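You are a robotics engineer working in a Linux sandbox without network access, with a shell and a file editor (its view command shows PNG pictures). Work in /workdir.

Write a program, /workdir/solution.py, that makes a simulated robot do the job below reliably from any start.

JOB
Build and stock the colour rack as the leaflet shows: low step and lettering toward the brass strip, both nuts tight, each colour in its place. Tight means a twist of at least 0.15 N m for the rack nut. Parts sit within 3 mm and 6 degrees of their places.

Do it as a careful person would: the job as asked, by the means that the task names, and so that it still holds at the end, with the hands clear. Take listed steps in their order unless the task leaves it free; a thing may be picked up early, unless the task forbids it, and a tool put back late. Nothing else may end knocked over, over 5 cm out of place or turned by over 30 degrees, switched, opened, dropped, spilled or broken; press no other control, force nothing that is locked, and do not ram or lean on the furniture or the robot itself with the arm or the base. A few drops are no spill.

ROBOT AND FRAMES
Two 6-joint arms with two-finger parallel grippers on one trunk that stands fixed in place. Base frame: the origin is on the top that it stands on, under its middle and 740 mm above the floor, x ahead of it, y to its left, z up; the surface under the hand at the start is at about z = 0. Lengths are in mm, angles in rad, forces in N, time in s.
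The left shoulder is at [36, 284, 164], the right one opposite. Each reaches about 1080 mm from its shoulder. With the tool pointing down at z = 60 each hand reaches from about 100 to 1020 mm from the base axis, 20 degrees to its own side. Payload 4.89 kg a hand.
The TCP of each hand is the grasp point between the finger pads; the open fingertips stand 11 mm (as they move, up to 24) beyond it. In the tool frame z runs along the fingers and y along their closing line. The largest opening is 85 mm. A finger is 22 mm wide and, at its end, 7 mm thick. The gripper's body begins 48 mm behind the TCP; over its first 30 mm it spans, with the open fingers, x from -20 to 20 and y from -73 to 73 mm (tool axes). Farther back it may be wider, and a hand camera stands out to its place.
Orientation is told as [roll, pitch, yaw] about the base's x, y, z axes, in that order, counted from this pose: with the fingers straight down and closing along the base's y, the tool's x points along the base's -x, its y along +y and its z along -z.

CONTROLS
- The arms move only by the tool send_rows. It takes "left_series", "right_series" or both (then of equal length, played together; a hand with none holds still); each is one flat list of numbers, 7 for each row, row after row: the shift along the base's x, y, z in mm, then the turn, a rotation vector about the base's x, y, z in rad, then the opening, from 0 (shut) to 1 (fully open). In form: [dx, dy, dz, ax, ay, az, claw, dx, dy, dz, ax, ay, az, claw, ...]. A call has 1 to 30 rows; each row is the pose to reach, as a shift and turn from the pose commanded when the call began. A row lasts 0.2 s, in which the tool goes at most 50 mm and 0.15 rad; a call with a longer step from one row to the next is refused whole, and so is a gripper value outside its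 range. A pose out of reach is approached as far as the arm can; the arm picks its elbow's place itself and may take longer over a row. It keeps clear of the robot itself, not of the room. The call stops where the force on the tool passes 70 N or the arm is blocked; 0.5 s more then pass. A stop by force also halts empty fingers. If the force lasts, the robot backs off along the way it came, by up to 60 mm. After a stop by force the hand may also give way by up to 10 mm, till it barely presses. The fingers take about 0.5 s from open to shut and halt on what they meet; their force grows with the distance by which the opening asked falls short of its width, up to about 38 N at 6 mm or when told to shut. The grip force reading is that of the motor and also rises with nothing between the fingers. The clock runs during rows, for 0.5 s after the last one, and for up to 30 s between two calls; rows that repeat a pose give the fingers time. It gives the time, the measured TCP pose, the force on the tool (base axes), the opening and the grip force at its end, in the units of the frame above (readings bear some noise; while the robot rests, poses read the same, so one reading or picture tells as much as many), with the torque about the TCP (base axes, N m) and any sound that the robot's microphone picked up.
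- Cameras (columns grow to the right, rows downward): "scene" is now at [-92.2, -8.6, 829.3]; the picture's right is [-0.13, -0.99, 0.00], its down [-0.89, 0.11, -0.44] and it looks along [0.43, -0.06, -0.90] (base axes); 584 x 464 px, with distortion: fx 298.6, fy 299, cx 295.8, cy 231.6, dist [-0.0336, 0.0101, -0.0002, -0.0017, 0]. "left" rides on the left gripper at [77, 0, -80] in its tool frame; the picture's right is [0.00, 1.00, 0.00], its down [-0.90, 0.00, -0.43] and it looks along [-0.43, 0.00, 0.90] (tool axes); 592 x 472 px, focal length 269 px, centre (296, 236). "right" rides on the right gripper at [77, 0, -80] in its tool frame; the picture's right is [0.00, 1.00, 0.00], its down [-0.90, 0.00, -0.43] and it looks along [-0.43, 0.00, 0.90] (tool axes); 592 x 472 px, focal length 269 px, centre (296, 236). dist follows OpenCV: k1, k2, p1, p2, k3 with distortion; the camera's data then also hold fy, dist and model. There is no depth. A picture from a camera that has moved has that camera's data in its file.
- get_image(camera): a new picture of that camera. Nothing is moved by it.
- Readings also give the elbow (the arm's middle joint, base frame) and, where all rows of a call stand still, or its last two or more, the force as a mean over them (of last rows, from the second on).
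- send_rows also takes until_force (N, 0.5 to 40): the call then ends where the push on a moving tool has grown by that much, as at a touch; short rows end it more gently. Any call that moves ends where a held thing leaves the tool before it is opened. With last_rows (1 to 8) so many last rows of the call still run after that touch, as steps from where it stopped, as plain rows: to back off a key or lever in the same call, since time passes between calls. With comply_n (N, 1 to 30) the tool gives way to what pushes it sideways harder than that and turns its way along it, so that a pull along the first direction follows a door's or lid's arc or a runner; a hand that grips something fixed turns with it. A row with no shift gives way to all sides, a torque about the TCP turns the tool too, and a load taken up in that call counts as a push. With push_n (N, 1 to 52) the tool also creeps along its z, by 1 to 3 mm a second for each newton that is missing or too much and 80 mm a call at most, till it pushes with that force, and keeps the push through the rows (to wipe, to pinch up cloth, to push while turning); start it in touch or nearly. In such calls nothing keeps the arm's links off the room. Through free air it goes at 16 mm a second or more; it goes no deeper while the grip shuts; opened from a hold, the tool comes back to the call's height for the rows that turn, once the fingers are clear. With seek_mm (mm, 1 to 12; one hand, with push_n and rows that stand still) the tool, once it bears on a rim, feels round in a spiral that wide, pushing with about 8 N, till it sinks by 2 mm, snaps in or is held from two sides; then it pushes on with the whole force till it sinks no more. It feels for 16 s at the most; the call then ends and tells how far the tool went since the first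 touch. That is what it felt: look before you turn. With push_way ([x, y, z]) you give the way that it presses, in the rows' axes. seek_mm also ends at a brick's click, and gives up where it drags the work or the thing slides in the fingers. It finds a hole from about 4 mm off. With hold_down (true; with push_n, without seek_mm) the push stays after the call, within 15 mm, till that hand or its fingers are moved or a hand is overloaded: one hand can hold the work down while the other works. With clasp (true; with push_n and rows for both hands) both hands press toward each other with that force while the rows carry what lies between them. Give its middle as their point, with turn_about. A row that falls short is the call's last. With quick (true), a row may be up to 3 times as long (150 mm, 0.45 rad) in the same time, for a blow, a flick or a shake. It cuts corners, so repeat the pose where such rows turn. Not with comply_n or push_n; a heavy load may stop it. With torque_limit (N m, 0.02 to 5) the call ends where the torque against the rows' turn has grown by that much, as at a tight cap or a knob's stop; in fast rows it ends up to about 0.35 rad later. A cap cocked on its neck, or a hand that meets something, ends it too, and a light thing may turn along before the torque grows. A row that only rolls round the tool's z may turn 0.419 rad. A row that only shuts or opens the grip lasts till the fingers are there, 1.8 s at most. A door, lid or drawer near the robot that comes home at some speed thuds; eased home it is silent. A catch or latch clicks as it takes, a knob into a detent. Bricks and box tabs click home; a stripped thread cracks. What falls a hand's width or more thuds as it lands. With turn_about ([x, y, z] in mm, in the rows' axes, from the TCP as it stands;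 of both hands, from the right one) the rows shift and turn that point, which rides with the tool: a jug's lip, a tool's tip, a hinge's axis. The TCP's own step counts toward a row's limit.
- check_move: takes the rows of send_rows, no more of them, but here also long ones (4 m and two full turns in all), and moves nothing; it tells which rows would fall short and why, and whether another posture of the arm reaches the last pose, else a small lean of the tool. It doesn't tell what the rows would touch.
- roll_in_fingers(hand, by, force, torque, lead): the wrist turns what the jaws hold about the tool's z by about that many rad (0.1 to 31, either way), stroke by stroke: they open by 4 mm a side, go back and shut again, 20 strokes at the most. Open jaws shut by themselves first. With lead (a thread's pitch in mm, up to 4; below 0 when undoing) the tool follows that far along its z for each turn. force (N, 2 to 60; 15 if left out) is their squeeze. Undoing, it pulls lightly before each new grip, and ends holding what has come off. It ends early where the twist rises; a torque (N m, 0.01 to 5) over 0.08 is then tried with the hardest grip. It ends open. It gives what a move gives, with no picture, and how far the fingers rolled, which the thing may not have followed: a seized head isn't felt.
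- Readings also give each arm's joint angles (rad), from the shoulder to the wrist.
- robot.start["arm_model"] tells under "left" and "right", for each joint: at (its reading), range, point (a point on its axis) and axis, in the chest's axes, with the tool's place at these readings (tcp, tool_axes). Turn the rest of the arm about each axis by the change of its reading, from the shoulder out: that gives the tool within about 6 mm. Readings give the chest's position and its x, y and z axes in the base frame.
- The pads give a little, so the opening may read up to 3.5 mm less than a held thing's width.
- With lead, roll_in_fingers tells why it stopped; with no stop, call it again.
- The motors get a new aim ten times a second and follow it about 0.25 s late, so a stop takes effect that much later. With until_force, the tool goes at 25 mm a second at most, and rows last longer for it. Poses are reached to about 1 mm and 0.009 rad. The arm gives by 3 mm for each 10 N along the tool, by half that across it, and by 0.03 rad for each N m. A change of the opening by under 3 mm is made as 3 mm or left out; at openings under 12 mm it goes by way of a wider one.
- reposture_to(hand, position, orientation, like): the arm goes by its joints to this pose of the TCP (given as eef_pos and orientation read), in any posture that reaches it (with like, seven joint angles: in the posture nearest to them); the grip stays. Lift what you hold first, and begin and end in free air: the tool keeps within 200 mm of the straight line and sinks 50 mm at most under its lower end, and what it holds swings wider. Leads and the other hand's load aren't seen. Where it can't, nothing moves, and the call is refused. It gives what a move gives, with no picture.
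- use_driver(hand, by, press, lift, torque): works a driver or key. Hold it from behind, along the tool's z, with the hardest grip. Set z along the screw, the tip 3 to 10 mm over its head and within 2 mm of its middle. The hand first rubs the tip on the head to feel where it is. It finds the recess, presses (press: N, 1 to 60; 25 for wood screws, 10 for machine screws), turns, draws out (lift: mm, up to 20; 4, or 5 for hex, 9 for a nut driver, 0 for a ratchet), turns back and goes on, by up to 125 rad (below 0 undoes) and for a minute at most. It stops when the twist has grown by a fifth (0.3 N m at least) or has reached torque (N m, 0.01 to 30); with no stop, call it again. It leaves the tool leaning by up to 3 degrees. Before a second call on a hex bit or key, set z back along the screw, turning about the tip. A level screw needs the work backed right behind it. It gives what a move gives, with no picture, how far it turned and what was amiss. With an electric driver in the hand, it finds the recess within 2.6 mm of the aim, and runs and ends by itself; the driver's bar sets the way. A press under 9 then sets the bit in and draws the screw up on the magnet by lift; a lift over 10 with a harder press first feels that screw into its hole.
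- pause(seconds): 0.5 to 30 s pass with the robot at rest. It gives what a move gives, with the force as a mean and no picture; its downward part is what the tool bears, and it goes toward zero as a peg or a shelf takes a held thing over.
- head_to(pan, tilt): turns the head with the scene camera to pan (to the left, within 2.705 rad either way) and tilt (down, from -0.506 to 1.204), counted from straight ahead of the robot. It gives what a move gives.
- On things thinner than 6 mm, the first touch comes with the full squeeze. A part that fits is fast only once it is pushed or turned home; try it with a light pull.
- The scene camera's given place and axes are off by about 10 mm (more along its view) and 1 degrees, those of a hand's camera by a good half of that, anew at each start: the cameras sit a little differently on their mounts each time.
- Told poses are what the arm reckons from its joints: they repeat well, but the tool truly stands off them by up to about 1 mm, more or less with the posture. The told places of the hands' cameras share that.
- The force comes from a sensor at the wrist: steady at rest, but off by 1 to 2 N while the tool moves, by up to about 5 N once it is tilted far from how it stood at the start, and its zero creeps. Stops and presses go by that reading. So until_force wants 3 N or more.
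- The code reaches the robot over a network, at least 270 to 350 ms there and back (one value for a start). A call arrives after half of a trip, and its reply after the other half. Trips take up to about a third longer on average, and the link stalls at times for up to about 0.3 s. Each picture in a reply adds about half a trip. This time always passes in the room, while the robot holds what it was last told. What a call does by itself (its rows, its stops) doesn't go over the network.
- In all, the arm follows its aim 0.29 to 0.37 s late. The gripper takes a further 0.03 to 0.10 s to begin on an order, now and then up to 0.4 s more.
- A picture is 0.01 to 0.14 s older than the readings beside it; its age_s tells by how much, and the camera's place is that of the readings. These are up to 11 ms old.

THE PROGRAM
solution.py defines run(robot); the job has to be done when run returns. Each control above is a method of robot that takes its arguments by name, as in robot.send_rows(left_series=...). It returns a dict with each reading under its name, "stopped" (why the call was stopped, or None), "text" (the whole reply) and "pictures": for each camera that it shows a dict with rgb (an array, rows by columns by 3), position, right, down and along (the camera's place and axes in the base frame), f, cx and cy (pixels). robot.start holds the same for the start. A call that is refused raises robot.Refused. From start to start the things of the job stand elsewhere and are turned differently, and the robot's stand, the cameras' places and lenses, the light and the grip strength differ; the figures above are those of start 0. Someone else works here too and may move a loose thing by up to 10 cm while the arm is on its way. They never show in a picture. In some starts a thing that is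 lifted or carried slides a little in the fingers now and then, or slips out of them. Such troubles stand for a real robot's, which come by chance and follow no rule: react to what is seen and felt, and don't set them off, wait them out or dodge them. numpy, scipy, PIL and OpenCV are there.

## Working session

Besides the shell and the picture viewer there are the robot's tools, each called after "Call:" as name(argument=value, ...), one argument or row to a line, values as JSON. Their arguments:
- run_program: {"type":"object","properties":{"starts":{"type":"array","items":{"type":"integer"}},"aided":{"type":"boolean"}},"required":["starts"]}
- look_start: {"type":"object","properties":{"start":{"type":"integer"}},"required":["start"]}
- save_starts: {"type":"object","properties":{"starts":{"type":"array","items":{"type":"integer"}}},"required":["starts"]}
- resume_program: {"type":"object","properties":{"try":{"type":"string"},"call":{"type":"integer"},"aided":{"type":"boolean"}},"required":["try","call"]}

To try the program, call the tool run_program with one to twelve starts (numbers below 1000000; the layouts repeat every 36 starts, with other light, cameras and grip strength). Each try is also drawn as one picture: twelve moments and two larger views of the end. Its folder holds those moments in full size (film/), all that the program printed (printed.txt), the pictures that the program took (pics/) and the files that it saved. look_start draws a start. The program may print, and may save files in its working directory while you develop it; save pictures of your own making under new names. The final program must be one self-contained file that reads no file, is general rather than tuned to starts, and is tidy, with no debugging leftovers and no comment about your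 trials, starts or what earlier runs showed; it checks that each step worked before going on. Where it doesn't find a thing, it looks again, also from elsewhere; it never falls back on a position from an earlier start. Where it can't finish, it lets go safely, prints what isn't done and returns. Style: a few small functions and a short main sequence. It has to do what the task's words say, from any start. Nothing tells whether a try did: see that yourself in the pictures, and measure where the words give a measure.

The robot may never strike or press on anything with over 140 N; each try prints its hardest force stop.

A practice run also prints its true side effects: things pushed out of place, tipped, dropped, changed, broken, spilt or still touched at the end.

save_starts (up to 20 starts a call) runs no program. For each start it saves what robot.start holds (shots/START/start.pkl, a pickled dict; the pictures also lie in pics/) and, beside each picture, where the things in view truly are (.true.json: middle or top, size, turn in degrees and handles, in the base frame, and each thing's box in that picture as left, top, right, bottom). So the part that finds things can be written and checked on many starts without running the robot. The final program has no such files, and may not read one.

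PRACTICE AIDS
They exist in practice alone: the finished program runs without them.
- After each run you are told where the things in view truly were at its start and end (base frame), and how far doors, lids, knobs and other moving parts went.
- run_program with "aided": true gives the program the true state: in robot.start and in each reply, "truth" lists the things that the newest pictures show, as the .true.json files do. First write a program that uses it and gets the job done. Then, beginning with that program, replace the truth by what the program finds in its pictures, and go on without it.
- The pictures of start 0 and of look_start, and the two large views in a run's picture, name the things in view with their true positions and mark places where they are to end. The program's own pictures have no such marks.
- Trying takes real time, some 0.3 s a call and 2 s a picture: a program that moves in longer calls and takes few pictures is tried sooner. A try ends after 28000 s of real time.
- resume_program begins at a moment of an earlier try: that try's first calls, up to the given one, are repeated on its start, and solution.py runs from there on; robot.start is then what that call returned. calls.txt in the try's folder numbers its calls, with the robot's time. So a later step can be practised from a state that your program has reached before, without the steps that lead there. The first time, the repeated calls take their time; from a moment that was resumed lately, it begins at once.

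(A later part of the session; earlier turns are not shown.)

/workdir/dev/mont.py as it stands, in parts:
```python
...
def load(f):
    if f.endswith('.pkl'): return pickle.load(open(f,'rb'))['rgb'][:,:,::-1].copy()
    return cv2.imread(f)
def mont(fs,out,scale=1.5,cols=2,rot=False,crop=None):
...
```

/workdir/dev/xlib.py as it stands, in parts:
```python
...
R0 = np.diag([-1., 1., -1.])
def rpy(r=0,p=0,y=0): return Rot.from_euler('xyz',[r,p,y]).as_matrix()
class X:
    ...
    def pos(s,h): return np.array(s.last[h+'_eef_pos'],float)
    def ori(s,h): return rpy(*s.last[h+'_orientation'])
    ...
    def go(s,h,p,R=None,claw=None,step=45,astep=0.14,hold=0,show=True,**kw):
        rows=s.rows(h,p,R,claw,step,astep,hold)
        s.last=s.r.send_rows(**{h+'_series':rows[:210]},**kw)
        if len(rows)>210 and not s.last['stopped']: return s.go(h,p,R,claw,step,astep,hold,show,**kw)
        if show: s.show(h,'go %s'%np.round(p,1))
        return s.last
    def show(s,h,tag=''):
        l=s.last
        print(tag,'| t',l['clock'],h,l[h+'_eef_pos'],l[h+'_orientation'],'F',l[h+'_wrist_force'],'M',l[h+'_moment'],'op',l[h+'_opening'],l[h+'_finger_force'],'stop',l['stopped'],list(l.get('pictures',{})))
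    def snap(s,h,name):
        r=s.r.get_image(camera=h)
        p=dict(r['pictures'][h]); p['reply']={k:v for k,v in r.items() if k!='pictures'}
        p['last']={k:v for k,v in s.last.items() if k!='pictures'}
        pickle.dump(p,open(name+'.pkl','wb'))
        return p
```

View /workdir/tmp/a.png

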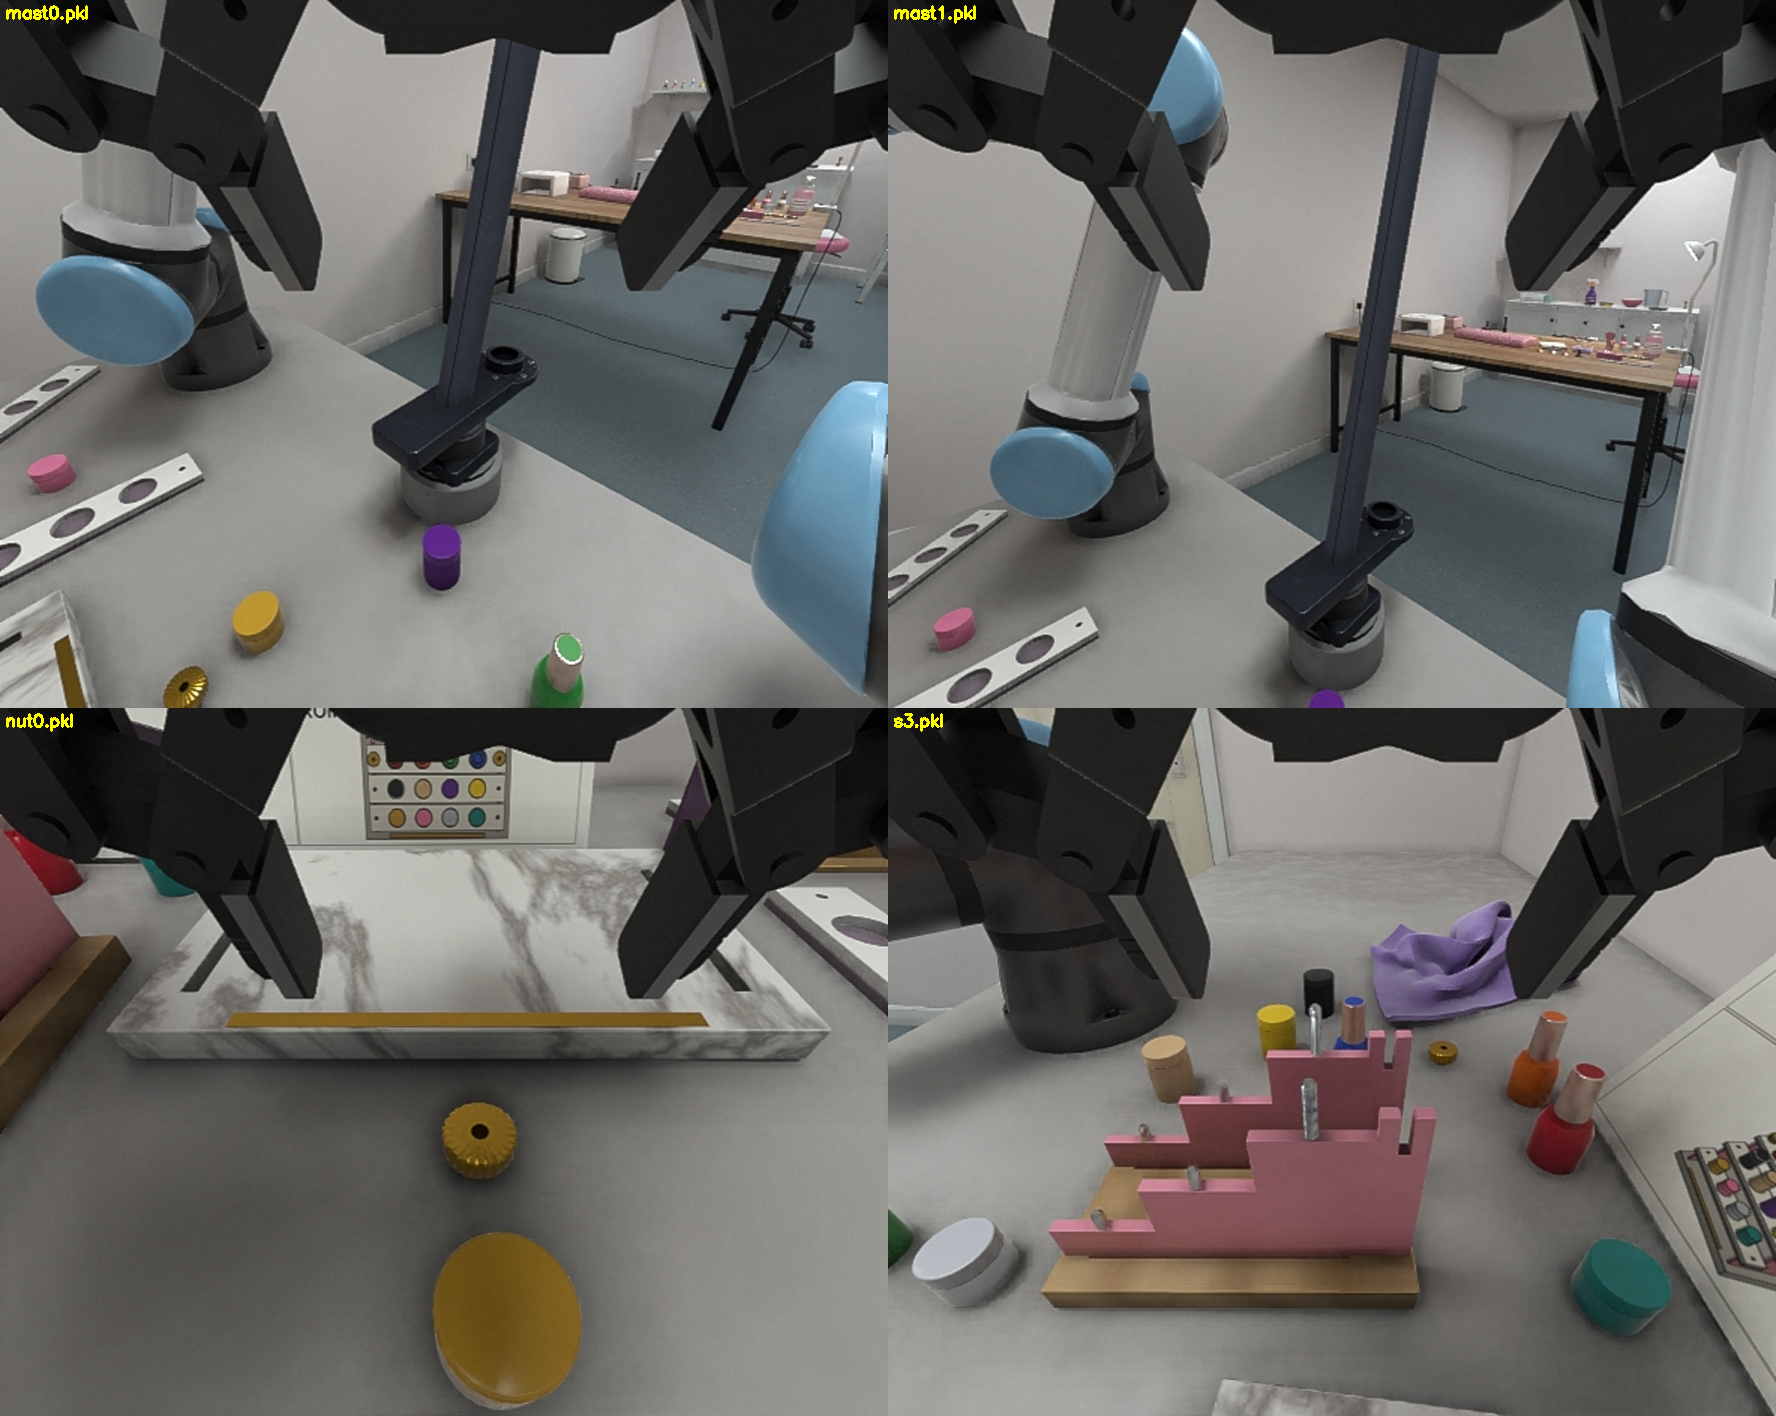

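```bash
cd /workdir; cat > dev/ba.py <<'EOF'
import pickle,cv2,numpy as np,glob,itertools
from scipy.optimize import least_squares
from scipy.spatial.transform import Rotation as Rot
D='/workdir/runs/005_start0/'
def L(n,D=D): return pickle.load(open(D+n+'.pkl','rb'))
def cam(p,d):
    A=np.column_stack([p['right'],p['down'],p['along']]); u,_,v=np.linalg.svd(A); A=u@v
    return p['position']+A@d[:3],A@Rot.from_rotvec(d[3:6]).as_matrix()
def proj(p,d,X):
    C,R=cam(p,d); q=(np.atleast_2d(X)-C)@R
    return q[:,:2]/q[:,2:]*p['f']+[p['cx']-.5,p['cy']-.5]
def toplane(p,d,uv,z):
    C,R=cam(p,d); uv=np.atleast_2d(uv); r=np.column_stack([(uv-[p['cx']-.5,p['cy']-.5])/p['f'],np.ones(len(uv))])@R.T
    return C+r*((z-C[2])/r[:,2])[:,None]
def ortho(p,d,o,ex,ey,w,h,res):
    g=np.stack(np.meshgrid(np.arange(int(w/res))*res,np.arange(int(h/res))*res),-1).reshape(-1,2)
    uv=proj(p,d,np.array(o)+g[:,:1]*ex+g[:,1:]*ey).reshape(int(h/res),int(w/res),2).astype(np.float32)
    return cv2.remap(p['rgb'],uv[...,0],uv[...,1],cv2.INTER_CUBIC)
if __name__=='__main__':
  out={}
  for h in('left','right'):
    P=[L('cal_%s%d'%(h,i)) for i in range(7)]
    for p in P[:3]:
        R=Rot.from_euler('xyz',p['last'][h+'_orientation']).as_matrix()@np.diag([-1,1,-1.])
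        print(R.T@(p['position']-p['last'][h+'_eef_pos']),R.T@p['along'],R.T@p['right'])
    d=np.zeros(6); z=18
    for it in range(3):
        o=np.array([280,-145,18.]); res=0.6
        G=[cv2.cvtColor(ortho(p,d,o,np.array([1,0,0]),np.array([0,1,0]),192,280,res),cv2.COLOR_RGB2GRAY) for p in P]
        def hp(g):
            g=np.log(g.astype(np.float32)+5); return cv2.GaussianBlur(g,(0,0),1.2)-cv2.GaussianBlur(g,(0,0),8)
        H=[hp(g) for g in G]; M=[]
        S=16 if it==0 else 4
        for a,b in itertools.combinations(range(7),2):
            for y in range(75,400,18):
                for x in range(45,270,18):
                    t=H[a][y-18:y+19,x-18:x+19]
                    if t.std()<0.03 or G[a][y-22:y+23,x-22:x+23].min()<60 or G[b][y-22:y+23,x-22:x+23].min()<60: continue
                    w=H[b][y-18-S:y+19+S,x-18-S:x+19+S]
                    c=cv2.matchTemplate(w,t,cv2.TM_CCOEFF_NORMED); j,i=np.unravel_index(c.argmax(),c.shape)
                    if c[j,i]<0.9 or min(i,j)==0 or max(i,j)==2*S: continue
                    gx=np.array([c[j,i+1]-c[j,i-1],c[j+1,i]-c[j-1,i]])/2
                    hxy=(c[j+1,i+1]+c[j-1,i-1]-c[j+1,i-1]-c[j-1,i+1])/4
                    Hs=np.array([[c[j,i+1]+c[j,i-1]-2*c[j,i],hxy],[hxy,c[j+1,i]+c[j-1,i]-2*c[j,i]]])
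                    if np.linalg.eigvalsh(-Hs)[0]<0.015: continue
                    dx=np.array([i-S,j-S])-np.linalg.solve(Hs,gx)
                    M.append((a,b,*proj(P[a],d,o+[x*res,y*res,0])[0],*proj(P[b],d,o+[(x+dx[0])*res,(y+dx[1])*res,0])[0]))
        M=np.array(M)
        def f(v):
            r=[]
            for a,b in itertools.combinations(range(7),2):
                m=M[(M[:,0]==a)&(M[:,1]==b)]
                if len(m): r.append((toplane(P[a],v[:6],m[:,2:4],v[6])-toplane(P[b],v[:6],m[:,4:6],v[6]))[:,:2].ravel())
            return np.concatenate(r)
        s=least_squares(f,np.r_[d,18],loss='soft_l1',f_scale=0.2,x_scale=[1,1,1,.01,.01,.01,1]); d=s.x[:6]
        print(h,len(M),np.round(s.x,4),np.median(abs(s.fun)),np.sqrt(np.mean(s.fun**2)))
    out[h]=d
  pickle.dump(out,open('/workdir/tmp/cal0.pkl','wb'))
EOF
python3 dev/ba.py
```

```text
[ 76.3416941   -0.80690279 -79.95138929] [-4.28390880e-01 -5.32777337e-05  9.03560502e-01] [-6.96399869e-04  1.00000220e+00 -1.98607068e-04]
[ 76.1071294   -0.65754085 -80.55360013] [-4.28714502e-01 -1.14562850e-05  9.03485100e-01] [-5.98472707e-04  1.00001013e+00 -2.09618872e-04]
[ 77.14272413  -0.87099961 -79.75444485] [-4.28993865e-01  9.32215179e-05  9.03259794e-01] [ 6.56318285e-05  9.99987763e-01 -1.00131464e-04]
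left 676 [ 6.55150e+00  5.05950e+00  1.39430e+00 -9.00000e-04  3.10000e-03
  4.20000e-03  1.77652e+01] 0.09068851600707717 0.15918284926392814
left 1472 [7.04910e+00 5.39430e+00 1.54520e+00 4.00000e-04 8.00000e-04 6.30000e-03
 1.76984e+01] 0.1084152071491502 0.18383083037789094
left 1464 [7.04480e+00 5.39980e+00 1.56330e+00 4.00000e-04 9.00000e-04 6.30000e-03
 1.77006e+01] 0.10895499428909972 0.18493361569873024
[ 76.63951317   0.24101496 -80.33807897] [-4.28685894e-01 -4.10575023e-04  9.03525747e-01] [-1.42236552e-03  1.00000507e+00 -1.90111825e-04]
[ 76.78181428   0.13993198 -80.03420153] [-4.30773414e-01 -9.48888017e-05  9.02556296e-01] [-3.98003139e-04  1.00000194e+00 -2.98265993e-05]
[ 76.45298631   0.29484471 -79.93712499] [-4.28770689e-01  2.61752761e-04  9.03423504e-01] [-0.00155834  1.00004732 -0.00108912]
right 1186 [-1.11850e+00  5.22100e-01 -2.92900e+00  9.10000e-03 -1.30000e-03
  3.40000e-03  1.72156e+01] 0.08965542433576346 0.13904314910536408
right 1299 [-1.1124e+00  5.3570e-01 -2.9094e+00  9.2000e-03 -1.1000e-03  2.2000e-03
  1.7208e+01] 0.08853227081956305 0.1325035082503699
right 1301 [-1.1133e+00  5.3210e-01 -2.8995e+00  9.2000e-03 -1.1000e-03  2.2000e-03
  1.7205e+01] 0.08920866585077292 0.13286121289856634
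```

```bash
cd /workdir; cat > dev/e3.py <<'EOF'
def run(robot):
    x=X(robot); h='left'
    def rep(tag):
        p=robot.get_image(camera=h)['pictures'][h]
        A=np.column_stack([p['right'],p['down'],p['along']])
        s,c=0.4287,0.90345
        M=np.array([[0,1,0],[-c,0,-s],[-s,0,c]]).T
        R=A@M.T
        tcp=p['position']-R@[76.7,0,-80.2]
        print(tag,'cam->',np.round(tcp,2),np.round(Rot.from_matrix(R@R0).as_euler('xyz'),4),'read',x.pos(h),x.last[h+'_orientation'],x.last[h+'_opening'],x.last[h+'_wrist_force'],x.last['clock'])
    def raw(d,n=1,hold=0,claw=1,**k):
        rows=[]
        for i in list(range(1,n+1))+[n]*hold: rows+=[float(v*i/n) for v in d]+[claw]
        x.last=robot.send_rows(left_series=rows,**k)
    rep('start')
    raw([-150,-100,-50,0,0,0],5); rep('moved')
    x.last=robot.pause(seconds=0.5); rep('pause')
    x.last=robot.pause(seconds=2); rep('pause')
    raw([0]*6); rep('zero')
    raw([0]*6); rep('zero')
    for i in range(5):
        raw([0.3,0,0,0,0,0]); rep('x+.3')
    for i in range(3):
        raw([0,0,0,0,0,0.002]); rep('yaw+.002')
    raw([150-1.5,100,50,0,0,-0.006],5,hold=2); rep('back')
    raw([-150,-100,-50,0,0,0],5,hold=2); rep('moved')
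    raw([0,0,-50,0,0,0],2); rep('down')
    raw([0,0,-20,0,0,0],4); rep('down')
    raw([0,0,0,0,0,1.5],11); rep('yaw')
    x.last=robot.pause(seconds=0.5); rep('pause')
    for c in (0.6,0.3,0.15,0.0,0.5):
        raw([0]*6,claw=c); rep('claw%s'%c); x.snap(h,'claw%s'%c)
EOF
cat dev/xlib.py dev/e3.py > solution.py
```

```text
(no output)
```

Call:
run_program(
  starts=[0],
)

```text
start 0: the program ran to its end; ended at 55 s after 54 calls; force stops 0; side effects: none; picture: runs/006_start0/film.png
truly, at the start (base frame, mm): marble plinth middle [376.0, -5.0, 9.0], turned -90.0 degrees; stepped side middle [272.0, 231.0, 62.0], turned -84.0 degrees; stepped side middle [278.0, 179.0, 62.0], turned -84.0 degrees; rack shelf middle [294.0, -215.0, 6.0], turned -1.0 degrees; rack shelf middle [592.0, -329.0, 6.0], turned -85.0 degrees; rack shelf middle [297.0, -460.0, 6.0], turned 42.0 degrees; back board middle [494.0, -285.0, 69.0], turned -90.0 degrees; gold glitter pot middle [195.0, -8.0, 13.0], turned -155.0 degrees; pink glitter pot middle [270.0, -299.0, 13.0], turned -161.0 degrees; silver glitter pot middle [153.0, 163.0, 13.0], turned 66.0 degrees; teal glitter pot middle [448.0, 182.0, 13.0], turned 117.0 degrees; black powder jar middle [282.0, 441.0, 21.0], turned -134.0 degrees; beige powder jar middle [189.0, 307.0, 21.0], turned 95.0 degrees; purple powder jar middle [76.0, 57.0, 21.0], turned -98.0 degrees; yellow powder jar middle [258.0, 362.0, 21.0], turned 25.0 degrees; red lacquer bottle middle [451.0, 267.0, 34.0], turned 9.0 degrees
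truly, at the end (base frame, mm): marble plinth middle [376.0, -5.0, 9.0], turned -90.0 degrees; stepped side middle [272.0, 231.0, 62.0], turned -84.0 degrees; stepped side middle [278.0, 179.0, 62.0], turned -84.0 degrees; rack shelf middle [294.0, -215.0, 6.0], turned -1.0 degrees; rack shelf middle [592.0, -329.0, 6.0], turned -85.0 degrees; rack shelf middle [297.0, -460.0, 6.0], turned 42.0 degrees; back board middle [494.0, -285.0, 69.0], turned -90.0 degrees; gold glitter pot middle [195.0, -8.0, 13.0], turned -155.0 degrees; pink glitter pot middle [270.0, -299.0, 13.0], turned -161.0 degrees; silver glitter pot middle [153.0, 163.0, 13.0], turned 66.0 degrees; teal glitter pot middle [448.0, 182.0, 13.0], turned 117.0 degrees; black powder jar middle [282.0, 441.0, 21.0], turned -134.0 degrees; beige powder jar middle [189.0, 307.0, 21.0], turned 95.0 degrees; purple powder jar middle [76.0, 57.0, 21.0], turned -98.0 degrees; yellow powder jar middle [258.0, 362.0, 21.0], turned 25.0 degrees; red lacquer bottle middle [451.0, 267.0, 34.0], turned 9.0 degrees
.26 100.59 243.26] [-0.0012 -0.002   0.0011] read [374.8 101.3 243.7] [0.0, -0.002, 0.002] 85.0 [0.3, 0.0, 0.2] 14.8
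x+.3 cam-> [375.26 100.59 243.26] [-0.0012 -0.002   0.0011] read [374.8 101.3 243.7] [0.0, -0.002, 0.002] 85.0 [0.2, -0.2, 0.1] 16.6
x+.3 cam-> [375.26 100.59 243.26] [-0.0012 -0.002   0.0011] read [374.8 101.3 243.7] [0.0, -0.002, 0.002] 85.0 [0.1, -0.3, 0.2] 18.4
x+.3 cam-> [376.38 100.49 243.37] [-0.0012 -0.0022  0.0011] read [375.9 101.2 243.6] [0.0, -0.002, 0.002] 85.0 [0.3, 0.0, -0.5] 20.1
yaw+.002 cam-> [376.38 100.49 243.37] [-0.0012 -0.0022  0.0011] read [375.8 101.2 243.5] [0.0, -0.002, 0.002] 85.0 [0.3, -0.2, -0.6] 21.9
yaw+.002 cam-> [376.38 100.49 243.37] [-0.0012 -0.0022  0.0011] read [375.8 101.2 243.6] [0.0, -0.002, 0.002] 85.0 [0.2, -0.1, -0.8] 23.7
yaw+.002 cam-> [376.38 100.29 243.37] [-0.001  -0.0022  0.0101] read [375.9 101.2 243.5] [-0.002, -0.002, 0.01] 85.0 [0.2, 0.0, -0.8] 25.4
back cam-> [524.27 200.29 293.67] [-0.0038 -0.0021  0.0011] read [523.9 201.2 293.8] [-0.004, -0.002, 0.002] 85.0 [-0.5, -0.5, -0.2] 28.4
moved cam-> [374.61 100.75 243.3 ] [-0.0021 -0.0027  0.0014] read [374.3 101.4 243.6] [-0.002, -0.002, 0.002] 85.0 [0.1, 0.5, -0.3] 31.3
down cam-> [374.82 100.66 193.62] [-0.0018 -0.0028  0.0013] read [374.3 101.1 194.3] [-0.002, -0.002, 0.002] 85.0 [0.3, 0.3, 0.1] 33.4
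down cam-> [374.6  100.53 173.8 ] [-0.002  -0.0026  0.0012] read [374.1 101.4 174.2] [-0.002, -0.002, 0.002] 85.0 [-0.5, 0.4, -0.2] 35.8
yaw cam-> [374.52 100.49 173.7 ] [-1.0000e-04 -1.2000e-03  1.4976e+00] read [374.2 101.4 174.1] [-0.002, 0.0, 1.5] 85.0 [-0.4, 0.4, 0.4] 39.5
pause cam-> [374.47 100.59 173.7 ] [-2.000e-04 -1.200e-03  1.497e+00] read [374.2 101.4 174.1] [-0.002, 0.0, 1.497] 85.0 [-0.1, 0.2, 0.2] 41.4
claw0.6 cam-> [374.47 100.59 173.7 ] [-2.000e-04 -1.200e-03  1.497e+00] read [374.2 101.4 174. ] [-0.002, 0.0, 1.497] 51.1 [-0.3, 0.0, 0.1] 43.3
claw0.3 cam-> [374.57 100.49 173.59] [-2.0000e-04 -1.1000e-03  1.4971e+00] read [374.2 101.4 174. ] [-0.002, 0.0, 1.497] 25.2 [-0.3, 0.0, 0.4] 45.9
claw0.15 cam-> [374.57 100.48 173.58] [-2.0000e-04 -1.1000e-03  1.4971e+00] read [374.2 101.3 174. ] [-0.002, 0.0, 1.497] 12.2 [-0.4, 0.1, 0.5] 48.3
claw0.0 cam-> [374.56 100.48 173.58] [-1.0000e-04 -1.0000e-03  1.4971e+00] read [374.2 101.3 173.9] [-0.002, 0.0, 1.497] 0.0 [-0.6, 0.2, 0.1] 50.9
claw0.5 cam-> [374.57 100.48 173.58] [-2.0000e-04 -1.0000e-03  1.4971e+00] read [374.2 101.3 173.9] [-0.002, 0.0, 1.497] 42.7 [-0.3, 0.2, 0.1] 53.4
```

```bash
cd /workdir; head -11 runs/006_start0/printed.txt; python3 - <<'EOF'
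import sys; sys.path.insert(0,'dev')
from ba import *
s,c=0.4287,0.90345
M=np.array([[0,1,0],[-c,0,-s],[-s,0,c]]).T
for h in('left','right'):
  for i in range(7):
    p=L('cal_%s%d'%(h,i)); A=np.column_stack([p['right'],p['down'],p['along']]); R=A@M.T
    print(h,np.round(p['position']-R@[76.7,0,-80.2]-p['last'][h+'_eef_pos'],2),np.round(Rot.from_matrix(R@np.diag([-1,1,-1])).as_euler('xyz')-p['last'][h+'_orientation'],4))
for s_ in range(8):
    d=pickle.load(open(f'shots/{s_}/start.pkl','rb'))
    print(s_,[np.round(d['pictures'][h]['position']-d[h+'_eef_pos'],2) for h in('left','right')],[np.round(np.array(d['arm_model'][h]['tcp'])+d['chest position']-d[h+'_eef_pos'],2) for h in('left','right')])
EOF
```

```text
start cam-> [524.58 200.55 293.78] [-0.0009 -0.0023  0.0016] read [524.3 201.4 293.8] [0.0, -0.002, 0.002] 85.0 [0.0, 0.0, 0.0] 0.0
moved cam-> [374.18 100.48 243.38] [-0.0011 -0.0023  0.0009] read [373.8 101.  243.6] [0.0, -0.003, 0.002] 85.0 [0.8, 0.5, -0.1] 2.4
pause cam-> [374.27 100.57 243.37] [-0.0011 -0.0021  0.0008] read [373.7 101.1 243.5] [0.0, -0.002, 0.002] 85.0 [0.4, 0.5, 0.2] 4.3
pause cam-> [374.27 100.57 243.37] [-0.0011 -0.0021  0.0008] read [373.7 101.1 243.5] [0.0, -0.002, 0.002] 85.0 [0.1, 0.3, 0.0] 7.7
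zero cam-> [374.27 100.57 243.37] [-0.0012 -0.0021  0.0008] read [373.8 101.1 243.5] [0.0, -0.002, 0.002] 85.0 [0.8, 0.5, 0.3] 9.4
zero cam-> [374.27 100.57 243.37] [-0.0011 -0.0021  0.0008] read [373.8 101.1 243.5] [0.0, -0.002, 0.002] 85.0 [0.5, 0.2, 0.0] 11.2
x+.3 cam-> [374.27 100.57 243.37] [-0.0011 -0.0021  0.0008] read [373.8 101.1 243.5] [0.0, -0.002, 0.002] 85.0 [0.4, 0.3, 0.0] 13.0
x+.3 cam-> [375.26 100.59 243.26] [-0.0012 -0.002   0.0011] read [374.8 101.3 243.7] [0.0, -0.002, 0.002] 85.0 [0.3, 0.0, 0.2] 14.8
x+.3 cam-> [375.26 100.59 243.26] [-0.0012 -0.002   0.0011] read [374.8 101.3 243.7] [0.0, -0.002, 0.002] 85.0 [0.2, -0.2, 0.1] 16.6
x+.3 cam-> [375.26 100.59 243.26] [-0.0012 -0.002   0.0011] read [374.8 101.3 243.7] [0.0, -0.002, 0.002] 85.0 [0.1, -0.3, 0.2] 18.4
x+.3 cam-> [376.38 100.49 243.37] [-0.0012 -0.0022  0.0011] read [375.9 101.2 243.6] [0.0, -0.002, 0.002] 85.0 [0.3, 0.0, -0.5] 20.1
left [ 0.33 -0.84 -0.27] [ 0.0002  0.0003 -0.0007]
left [ 0.67 -0.68  0.16] [ 0.0001 -0.     -0.0006]
left [ 0.33 -0.9  -0.42] [ 0.0001 -0.0003  0.0001]
left [ 0.72 -1.   -0.05] [ 0.0009 -0.0025 -0.0005]
left [ 0.4  -0.79 -0.34] [-0.0007 -0.0015 -0.    ]
left [ 0.47 -0.6  -0.03] [-0.0008 -0.0011  0.0001]
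left [ 0.49 -0.73 -0.32] [ 0.     -0.0003 -0.0012]
right [0.06 0.15 0.13] [ 0.0002  0.     -0.0014]
right [ 0.1   0.12 -0.03] [-0.0001 -0.0023 -0.0004]
right [-0.01  0.36 -0.26] [ 0.0011 -0.0001 -0.0016]
right [0.1  0.28 0.14] [ 0.0026 -0.0007 -0.0013]
right [-0.05  0.15 -0.07] [-0.0023 -0.002   0.0001]
right [-0.08  0.14 -0.11] [-0.002  -0.0031 -0.0008]
right [-0.31  0.23 -0.01] [-0.     -0.0007 -0.0016]
0 [array([-76.5,  -0.9,  80. ]), array([-76.9,   0.2,  80.4])] [array([-0.2,  0.3,  0.3]), array([-0.2,  0.3,  0.3])]
1 [array([-77.8,   1. ,  80. ]), array([-77.3,  -0.3,  80.1])] [array([0.1, 0.1, 0.1]), array([0.1, 0.1, 0.1])]
2 [array([-77.1,  -0.9,  79.9]), array([-76.6,   0.2,  80.3])] [array([0., 0., 0.]), array([0. , 0. , 0.1])]
3 [array([-77. ,  -0.6,  80.3]), array([-76.5,   0. ,  80.1])] [array([-0.3,  0. ,  0.3]), array([-0.1, -0.3,  0.2])]
4 [array([-76.3,   0.4,  80. ]), array([-77.2,   0.2,  80.1])] [array([-0.1, -0.1,  0.1]), array([-0.3, -0.2,  0. ])]
5 [array([-76.9,  -0.6,  79.9]), array([-76.6,   0. ,  80.3])] [array([0.1, 0.1, 0. ]), array([-0.1, -0.3,  0.1])]
6 [array([-76.8,  -1.2,  79.8]), array([-75.7,  -0.1,  78.2])] [array([0.1, 0.1, 0.1]), array([0.1, 0. , 0.2])]
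7 [array([-77.7,  -0.4,  79.9]), array([-76.5,  -0.6,  80.2])] [array([ 0.3, -0.1,  0.2]), array([-0.1, -0.3,  0.2])]
```

```bash
cd /workdir; cat > dev/meas.py <<'EOF'
from ba import *
cal=pickle.load(open('/workdir/tmp/cal0.pkl','rb'))
def grid(p,d,o,ex,ey,a0,a1,b0,b1,res,step=10):
    ex=np.array(ex,float);ey=np.array(ey,float)
    im=ortho(p,d,np.array(o)+a0*ex+b1*ey,ex,-ey,a1-a0,b1-b0,res)[:,:,::-1].copy()
    for a in np.arange(np.ceil(a0/step)*step,a1,step):
        u=int(round((a-a0)/res)); cv2.putText(im,'%d'%a,(u-10,12),0,0.38,(0,0,255))
        for b in np.arange(np.ceil(b0/step)*step,b1,step):
            v=int(round((b1-b)/res)); cv2.drawMarker(im,(u,v),(0,255,0),0,5); cv2.putText(im,'%d'%b,(0,v+4),0,0.38,(0,0,255))
    return im
if __name__=='__main__':
    a=np.radians(6); ex=[np.cos(a),np.sin(a),0]; n=np.array([-np.sin(a),np.cos(a),0])
    o=np.array([278,179,0])-3*n
    A=grid(L('s3'),cal['left'],o,ex,[0,0,1],-90,90,0,125,0.125)
    cv2.imwrite('/workdir/tmp/a.png',A)
    B=grid(L('slotL'),cal['left'],[376,-5,17.7],[1,0,0],[0,1,0],-100,100,100,140,0.125)
    C=grid(L('slotR'),cal['left'],[376,-5,17.7],[1,0,0],[0,1,0],-100,100,-140,-70,0.125)
    E=grid(L('sh0'),cal['right'],[294,-215,10.2],[np.cos(.02),-np.sin(.02),0],[np.sin(.02),np.cos(.02),0],-65,135,-30,30,0.125)
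    cv2.imwrite('/workdir/tmp/b.png',np.vstack([B,C,E]))
EOF
cd dev; python3 meas.py
```

```text
(no output)
```

View /workdir/tmp/a.png

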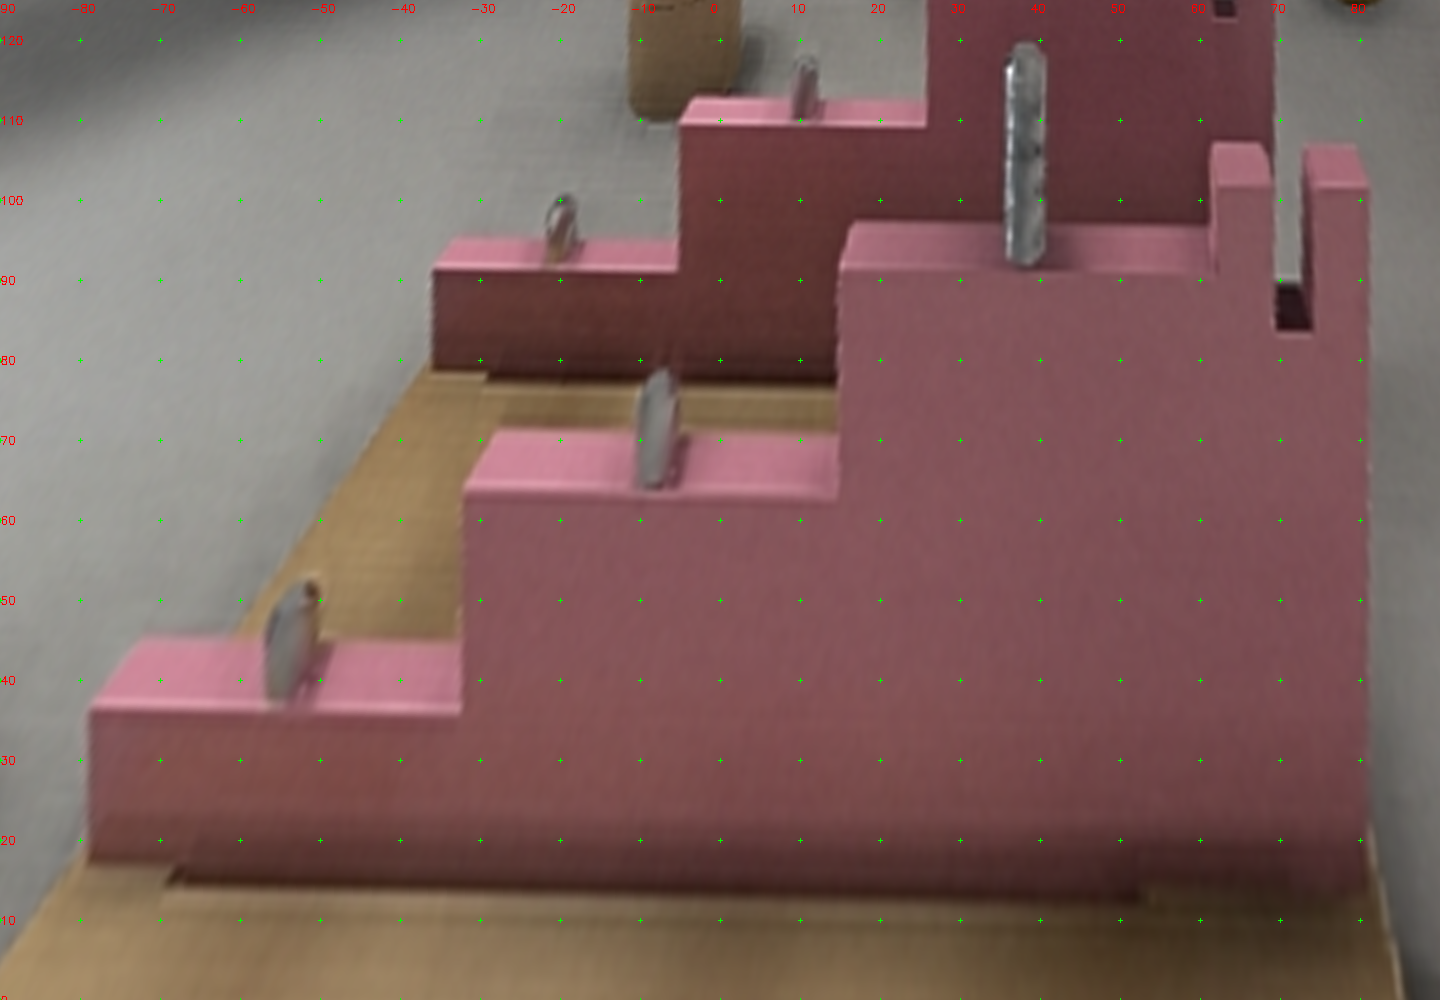

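View /workdir/tmp/b.png

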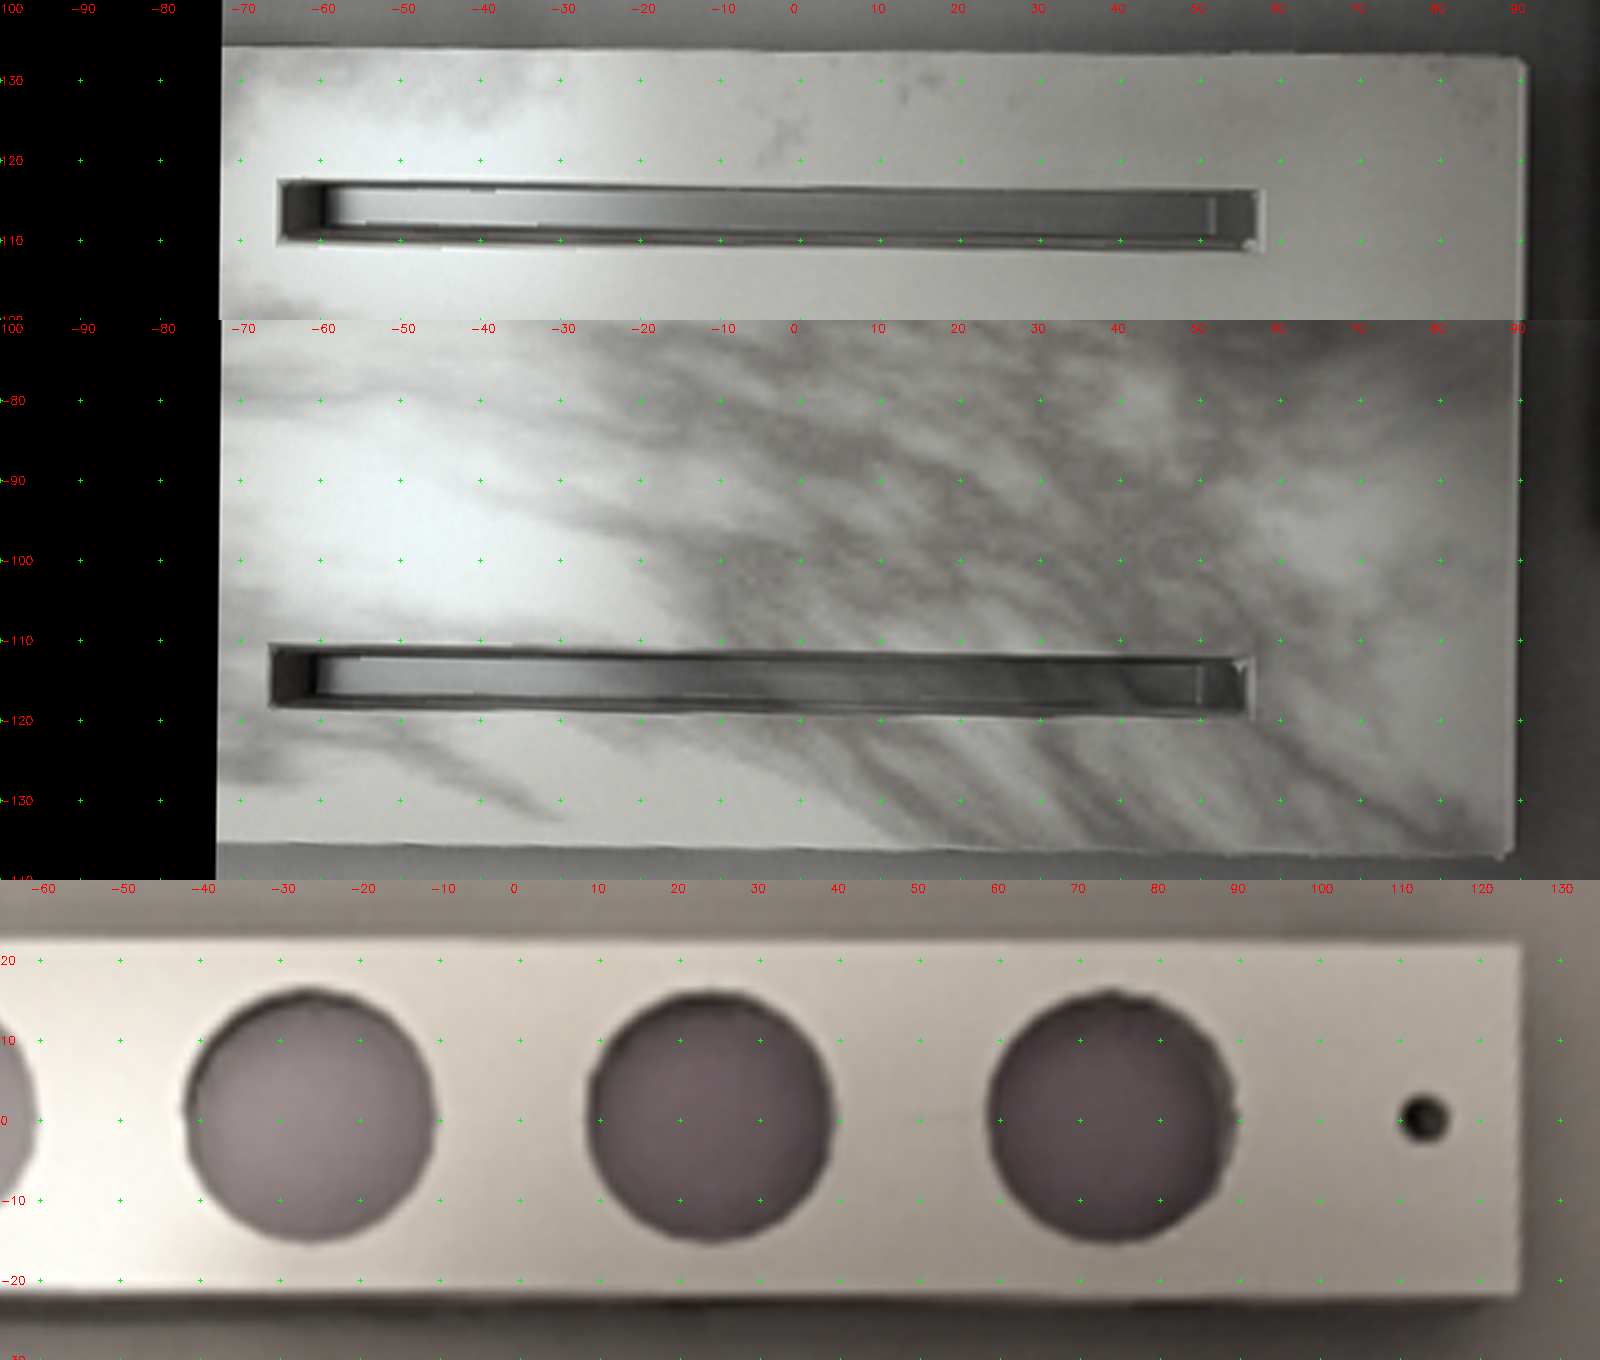

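```bash
cd /workdir
cat > dev/e4.py <<'EOF'
import re
B={'left':np.array([60,420.]),'right':np.array([60,-420.])}
def run(robot):
    x=X(robot)
    def polar(h,az,r,z,yaw):
        return np.r_[B[h]+r*np.array([np.cos(az),np.sin(az)]),z]
    def swing(h,az1,r1,z1,yaw1):
        d=x.pos(h)[:2]-B[h]; az0=np.arctan2(d[1],d[0]); r0=np.hypot(*d); z0=x.pos(h)[2]; y0=x.last[h+'_orientation'][2]
        rows=[]; n=26
        for i in range(1,n+1):
            t=i/n; rows+=list(polar(h,az0+(az1-az0)*t,r0+(r1-r0)*t,z0+(z1-z0)*t,0)-x.pos(h))+[0,0,(yaw1-y0)*t,1]
        x.last=robot.send_rows(**{h+'_series':[float(v) for v in rows]}); x.show(h,'swing'); print(x.last[h+'_joint angles'])
    def chk(h,poses,tag):
        rows=[]
        for p,R in poses: rows+=list(np.array(p)-x.pos(h))+list(Rot.from_matrix(R@x.ori(h).T).as_rotvec())+[0.6]
        try: t=robot.check_move(**{h+'_series':[float(v) for v in rows]})['text']
        except robot.Refused as e: t='REF '+str(e)
        print(tag,t[:210].replace('right hand would fall short: ','').replace('left hand would fall short: ',''))
    x.go('left',[420,130,250],rpy(0,0,0))
    x.go('right',[420,-130,250],rpy(0,-0.9,np.pi/2))
    for c in(1,0.68,0.45,0.07):
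        x.go('left',[420,130,200],rpy(0,0,np.pi/2),claw=c,show=False); x.snap('right','grip%s'%c)
    x.go('left',[420,130,200],rpy(0,0,0),claw=.45,show=False); x.snap('right','gripside')
    x.go('right',[420,-300,300],rpy())
    x.go('left',[420,300,300],rpy(),claw=1)
    swing('left',2.55,380,400,2.55)
    robot.get_image(camera='scene')
    h='right'
    x.go(h,[460,-420,250],rpy())
    rs=list(range(360,150,-10))
    print(list(enumerate(rs,2)))
    for z in(35,200):
      for yaw in np.arange(-3,4)*0.8:
        chk(h,[([460,-420,z],rpy(0,0,yaw))]+[(polar(h,0,r,z,0),rpy(0,0,yaw)) for r in rs],'z%d yaw%.1f'%(z,yaw))
    rs=list(range(300,90,-10)); print(list(enumerate(rs,3)))
    for lean in(0.3,0.6,0.9):
      for yaw in(2.4,2.8,-2.8,-2.4):
        chk(h,[([460,-420,100],rpy(0,0,yaw/2)),([460,-420,35],rpy(0,-lean,yaw))]+[(polar(h,0,r,35,0),rpy(0,-lean,yaw)) for r in rs],'lean%.1f yaw%.1f'%(lean,yaw))
    x.go(h,[350,100,250],rpy(0,0,1.0))
    for p in([155,360],[180,355],[210,410],[100,290],[115,265],[76,57],[70,-70],[50,65],[-10,120]):
      for yaw in(0,0.8,1.6,2.4):
        chk(h,[(p+[200],rpy(0,0,yaw)),(p+[35],rpy(0,0,yaw))],'%s yaw%.1f'%(p,yaw))
    # fine positioning
    for k in range(4):
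        tp=np.array([380,-60.,220])+[10*k,30*k,0]; tR=rpy(0,0,1.57-k*.3)
        x.go(h,tp,tR,show=False)
        for i in range(4):
            e=tp-x.pos(h); w=Rot.from_matrix(tR@x.ori(h).T).as_rotvec(); print(k,i,np.round(e,2),np.round(w,4))
            x.last=robot.send_rows(right_series=[float(v) for v in list(e+[0,0,4])+list(w+[0,0,0.03])+[1]+list(e)+list(w)+[1]+list(e)+list(w)+[1]])
EOF
cat dev/xlib.py dev/e4.py > solution.py
```

```text
(no output)
```

Call:
run_program(
  starts=[0],
)

```text
start 0: the program ran to its end; ended at 95 s after 100 calls; force stops 0; side effects: none; picture: runs/007_start0/film.png
truly, at the start (base frame, mm): marble plinth middle [376.0, -5.0, 9.0], turned -90.0 degrees; stepped side middle [272.0, 231.0, 62.0], turned -84.0 degrees; stepped side middle [278.0, 179.0, 62.0], turned -84.0 degrees; rack shelf middle [294.0, -215.0, 6.0], turned -1.0 degrees; rack shelf middle [592.0, -329.0, 6.0], turned -85.0 degrees; rack shelf middle [297.0, -460.0, 6.0], turned 42.0 degrees; back board middle [494.0, -285.0, 69.0], turned -90.0 degrees; gold glitter pot middle [195.0, -8.0, 13.0], turned -155.0 degrees; pink glitter pot middle [270.0, -299.0, 13.0], turned -161.0 degrees; silver glitter pot middle [153.0, 163.0, 13.0], turned 66.0 degrees; teal glitter pot middle [448.0, 182.0, 13.0], turned 117.0 degrees; black powder jar middle [282.0, 441.0, 21.0], turned -134.0 degrees; beige powder jar middle [189.0, 307.0, 21.0], turned 95.0 degrees; purple powder jar middle [76.0, 57.0, 21.0], turned -98.0 degrees; yellow powder jar middle [258.0, 362.0, 21.0], turned 25.0 degrees; red lacquer bottle middle [451.0, 267.0, 34.0], turned 9.0 degrees
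truly, at the end (base frame, mm): marble plinth middle [376.0, -5.0, 9.0], turned -90.0 degrees; stepped side middle [272.0, 231.0, 62.0], turned -84.0 degrees; stepped side middle [278.0, 179.0, 62.0], turned -84.0 degrees; rack shelf middle [294.0, -215.0, 6.0], turned -1.0 degrees; rack shelf middle [592.0, -329.0, 6.0], turned -85.0 degrees; rack shelf middle [297.0, -460.0, 6.0], turned 42.0 degrees; back board middle [494.0, -285.0, 69.0], turned -90.0 degrees; gold glitter pot middle [195.0, -8.0, 13.0], turned -155.0 degrees; pink glitter pot middle [270.0, -299.0, 13.0], turned -161.0 degrees; silver glitter pot middle [153.0, 163.0, 13.0], turned 66.0 degrees; teal glitter pot middle [448.0, 182.0, 13.0], turned 117.0 degrees; black powder jar middle [282.0, 441.0, 21.0], turned -134.0 degrees; beige powder jar middle [189.0, 307.0, 21.0], turned 95.0 degrees; purple powder jar middle [76.0, 57.0, 21.0], turned -98.0 degrees; yellow powder jar middle [258.0, 362.0, 21.0], turned 25.0 degrees; red lacquer bottle middle [451.0, 267.0, 34.0], turned 9.0 degrees
 35.0 mm and 0.0 rad; no clear posture reaches the last pose from here)
[70, -70] yaw0.0 every row is in reach
[70, -70] yaw0.8 row 2 (row 2: the arm would meet the robot's body; short by 35.0 mm and 0.0 rad; no clear posture reaches the last pose from here; it does with the tool turned by [0.367, 0.384, 0.0
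[70, -70] yaw1.6 every row is in reach
[70, -70] yaw2.4 every row is in reach
[50, 65] yaw0.0 row 2 (row 2: the arm would meet the robot's body; short by 27.0 mm and 0.0 rad; no clear posture reaches the last pose from here)
[50, 65] yaw0.8 row 2 (row 2: the arm would meet the robot's body; short by 148.0 mm and 0.0 rad; no clear posture reaches the last pose from here; it does with the tool turned by [-0.192, 0.175, 0
[50, 65] yaw1.6 row 2 (row 2: the arm would meet the robot's body; short by 25.0 mm and 0.0 rad; no clear posture reaches the last pose from here; it does with the tool turned by [-0.017, 0.524, 0.
[50, 65] yaw2.4 row 2 (row 2: the arm would meet the robot's body; short by 95.0 mm and 0.0 rad; no clear posture reaches the last pose from here)
[-10, 120] yaw0.0 row 2 (row 2: the arm would meet the robot's body; short by 165.0 mm and 0.0 rad; no clear posture reaches the last pose from here; it does with the tool turned by [-0.262, 0.0, 0.0
[-10, 120] yaw0.8 row 2 (row 2: the arm would meet the robot's body; short by 164.0 mm and 0.0 rad; no clear posture reaches the last pose from here; it does with the tool turned by [-0.262, 0.0, 0.0
[-10, 120] yaw1.6 row 2 (row 2: the arm would meet the robot's body; short by 165.0 mm and 0.0 rad; another posture of the arm reaches the last pose)
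[-10, 120] yaw2.4 row 2 (row 2: the arm would meet the robot's body; short by 161.0 mm and 0.0 rad; another posture of the arm reaches the last pose)
0 0 [-0.1 -0.2  0. ] [-0.007 -0.005 -0.004]
0 1 [-0.7  0.   0. ] [-0.002  0.002  0.003]
0 2 [ 0.4 -0.4  0. ] [ 0.003  0.    -0.002]
0 3 [ 0.4 -0.4  0.4] [ 0.004 -0.     0.001]
1 0 [ 0.4 -0.2 -0.1] [0.0025 0.0013 0.005 ]
1 1 [-0.8 -0.1  0.1] [ 0.0006  0.0019 -0.006 ]
1 2 [0.4 0.2 0. ] [-0.0082 -0.0027  0.006 ]
1 3 [-0.1  0.3  0.3] [ 0.0007 -0.0044  0.003 ]
2 0 [0.2 0.5 0.1] [ 0.007   0.0013 -0.    ]
2 1 [ 0.1 -0.8  0.1] [-0.0012 -0.0053  0.005 ]
2 2 [ 0.1  0.3 -0.7] [-0.0005  0.0028 -0.004 ]
2 3 [0.  0.2 0.8] [-0.0005  0.0028 -0.002 ]
3 0 [-0.4  0.2  0.3] [ 0.0044  0.0009 -0.002 ]
3 1 [-0.3  0.2  0.2] [-0.0055  0.0021 -0.    ]
3 2 [ 0.  -0.1 -0.8] [0.0016 0.0012 0.001 ]
3 3 [ 0.2 -0.1  0.7] [0.0003 0.0028 0.    ]
```

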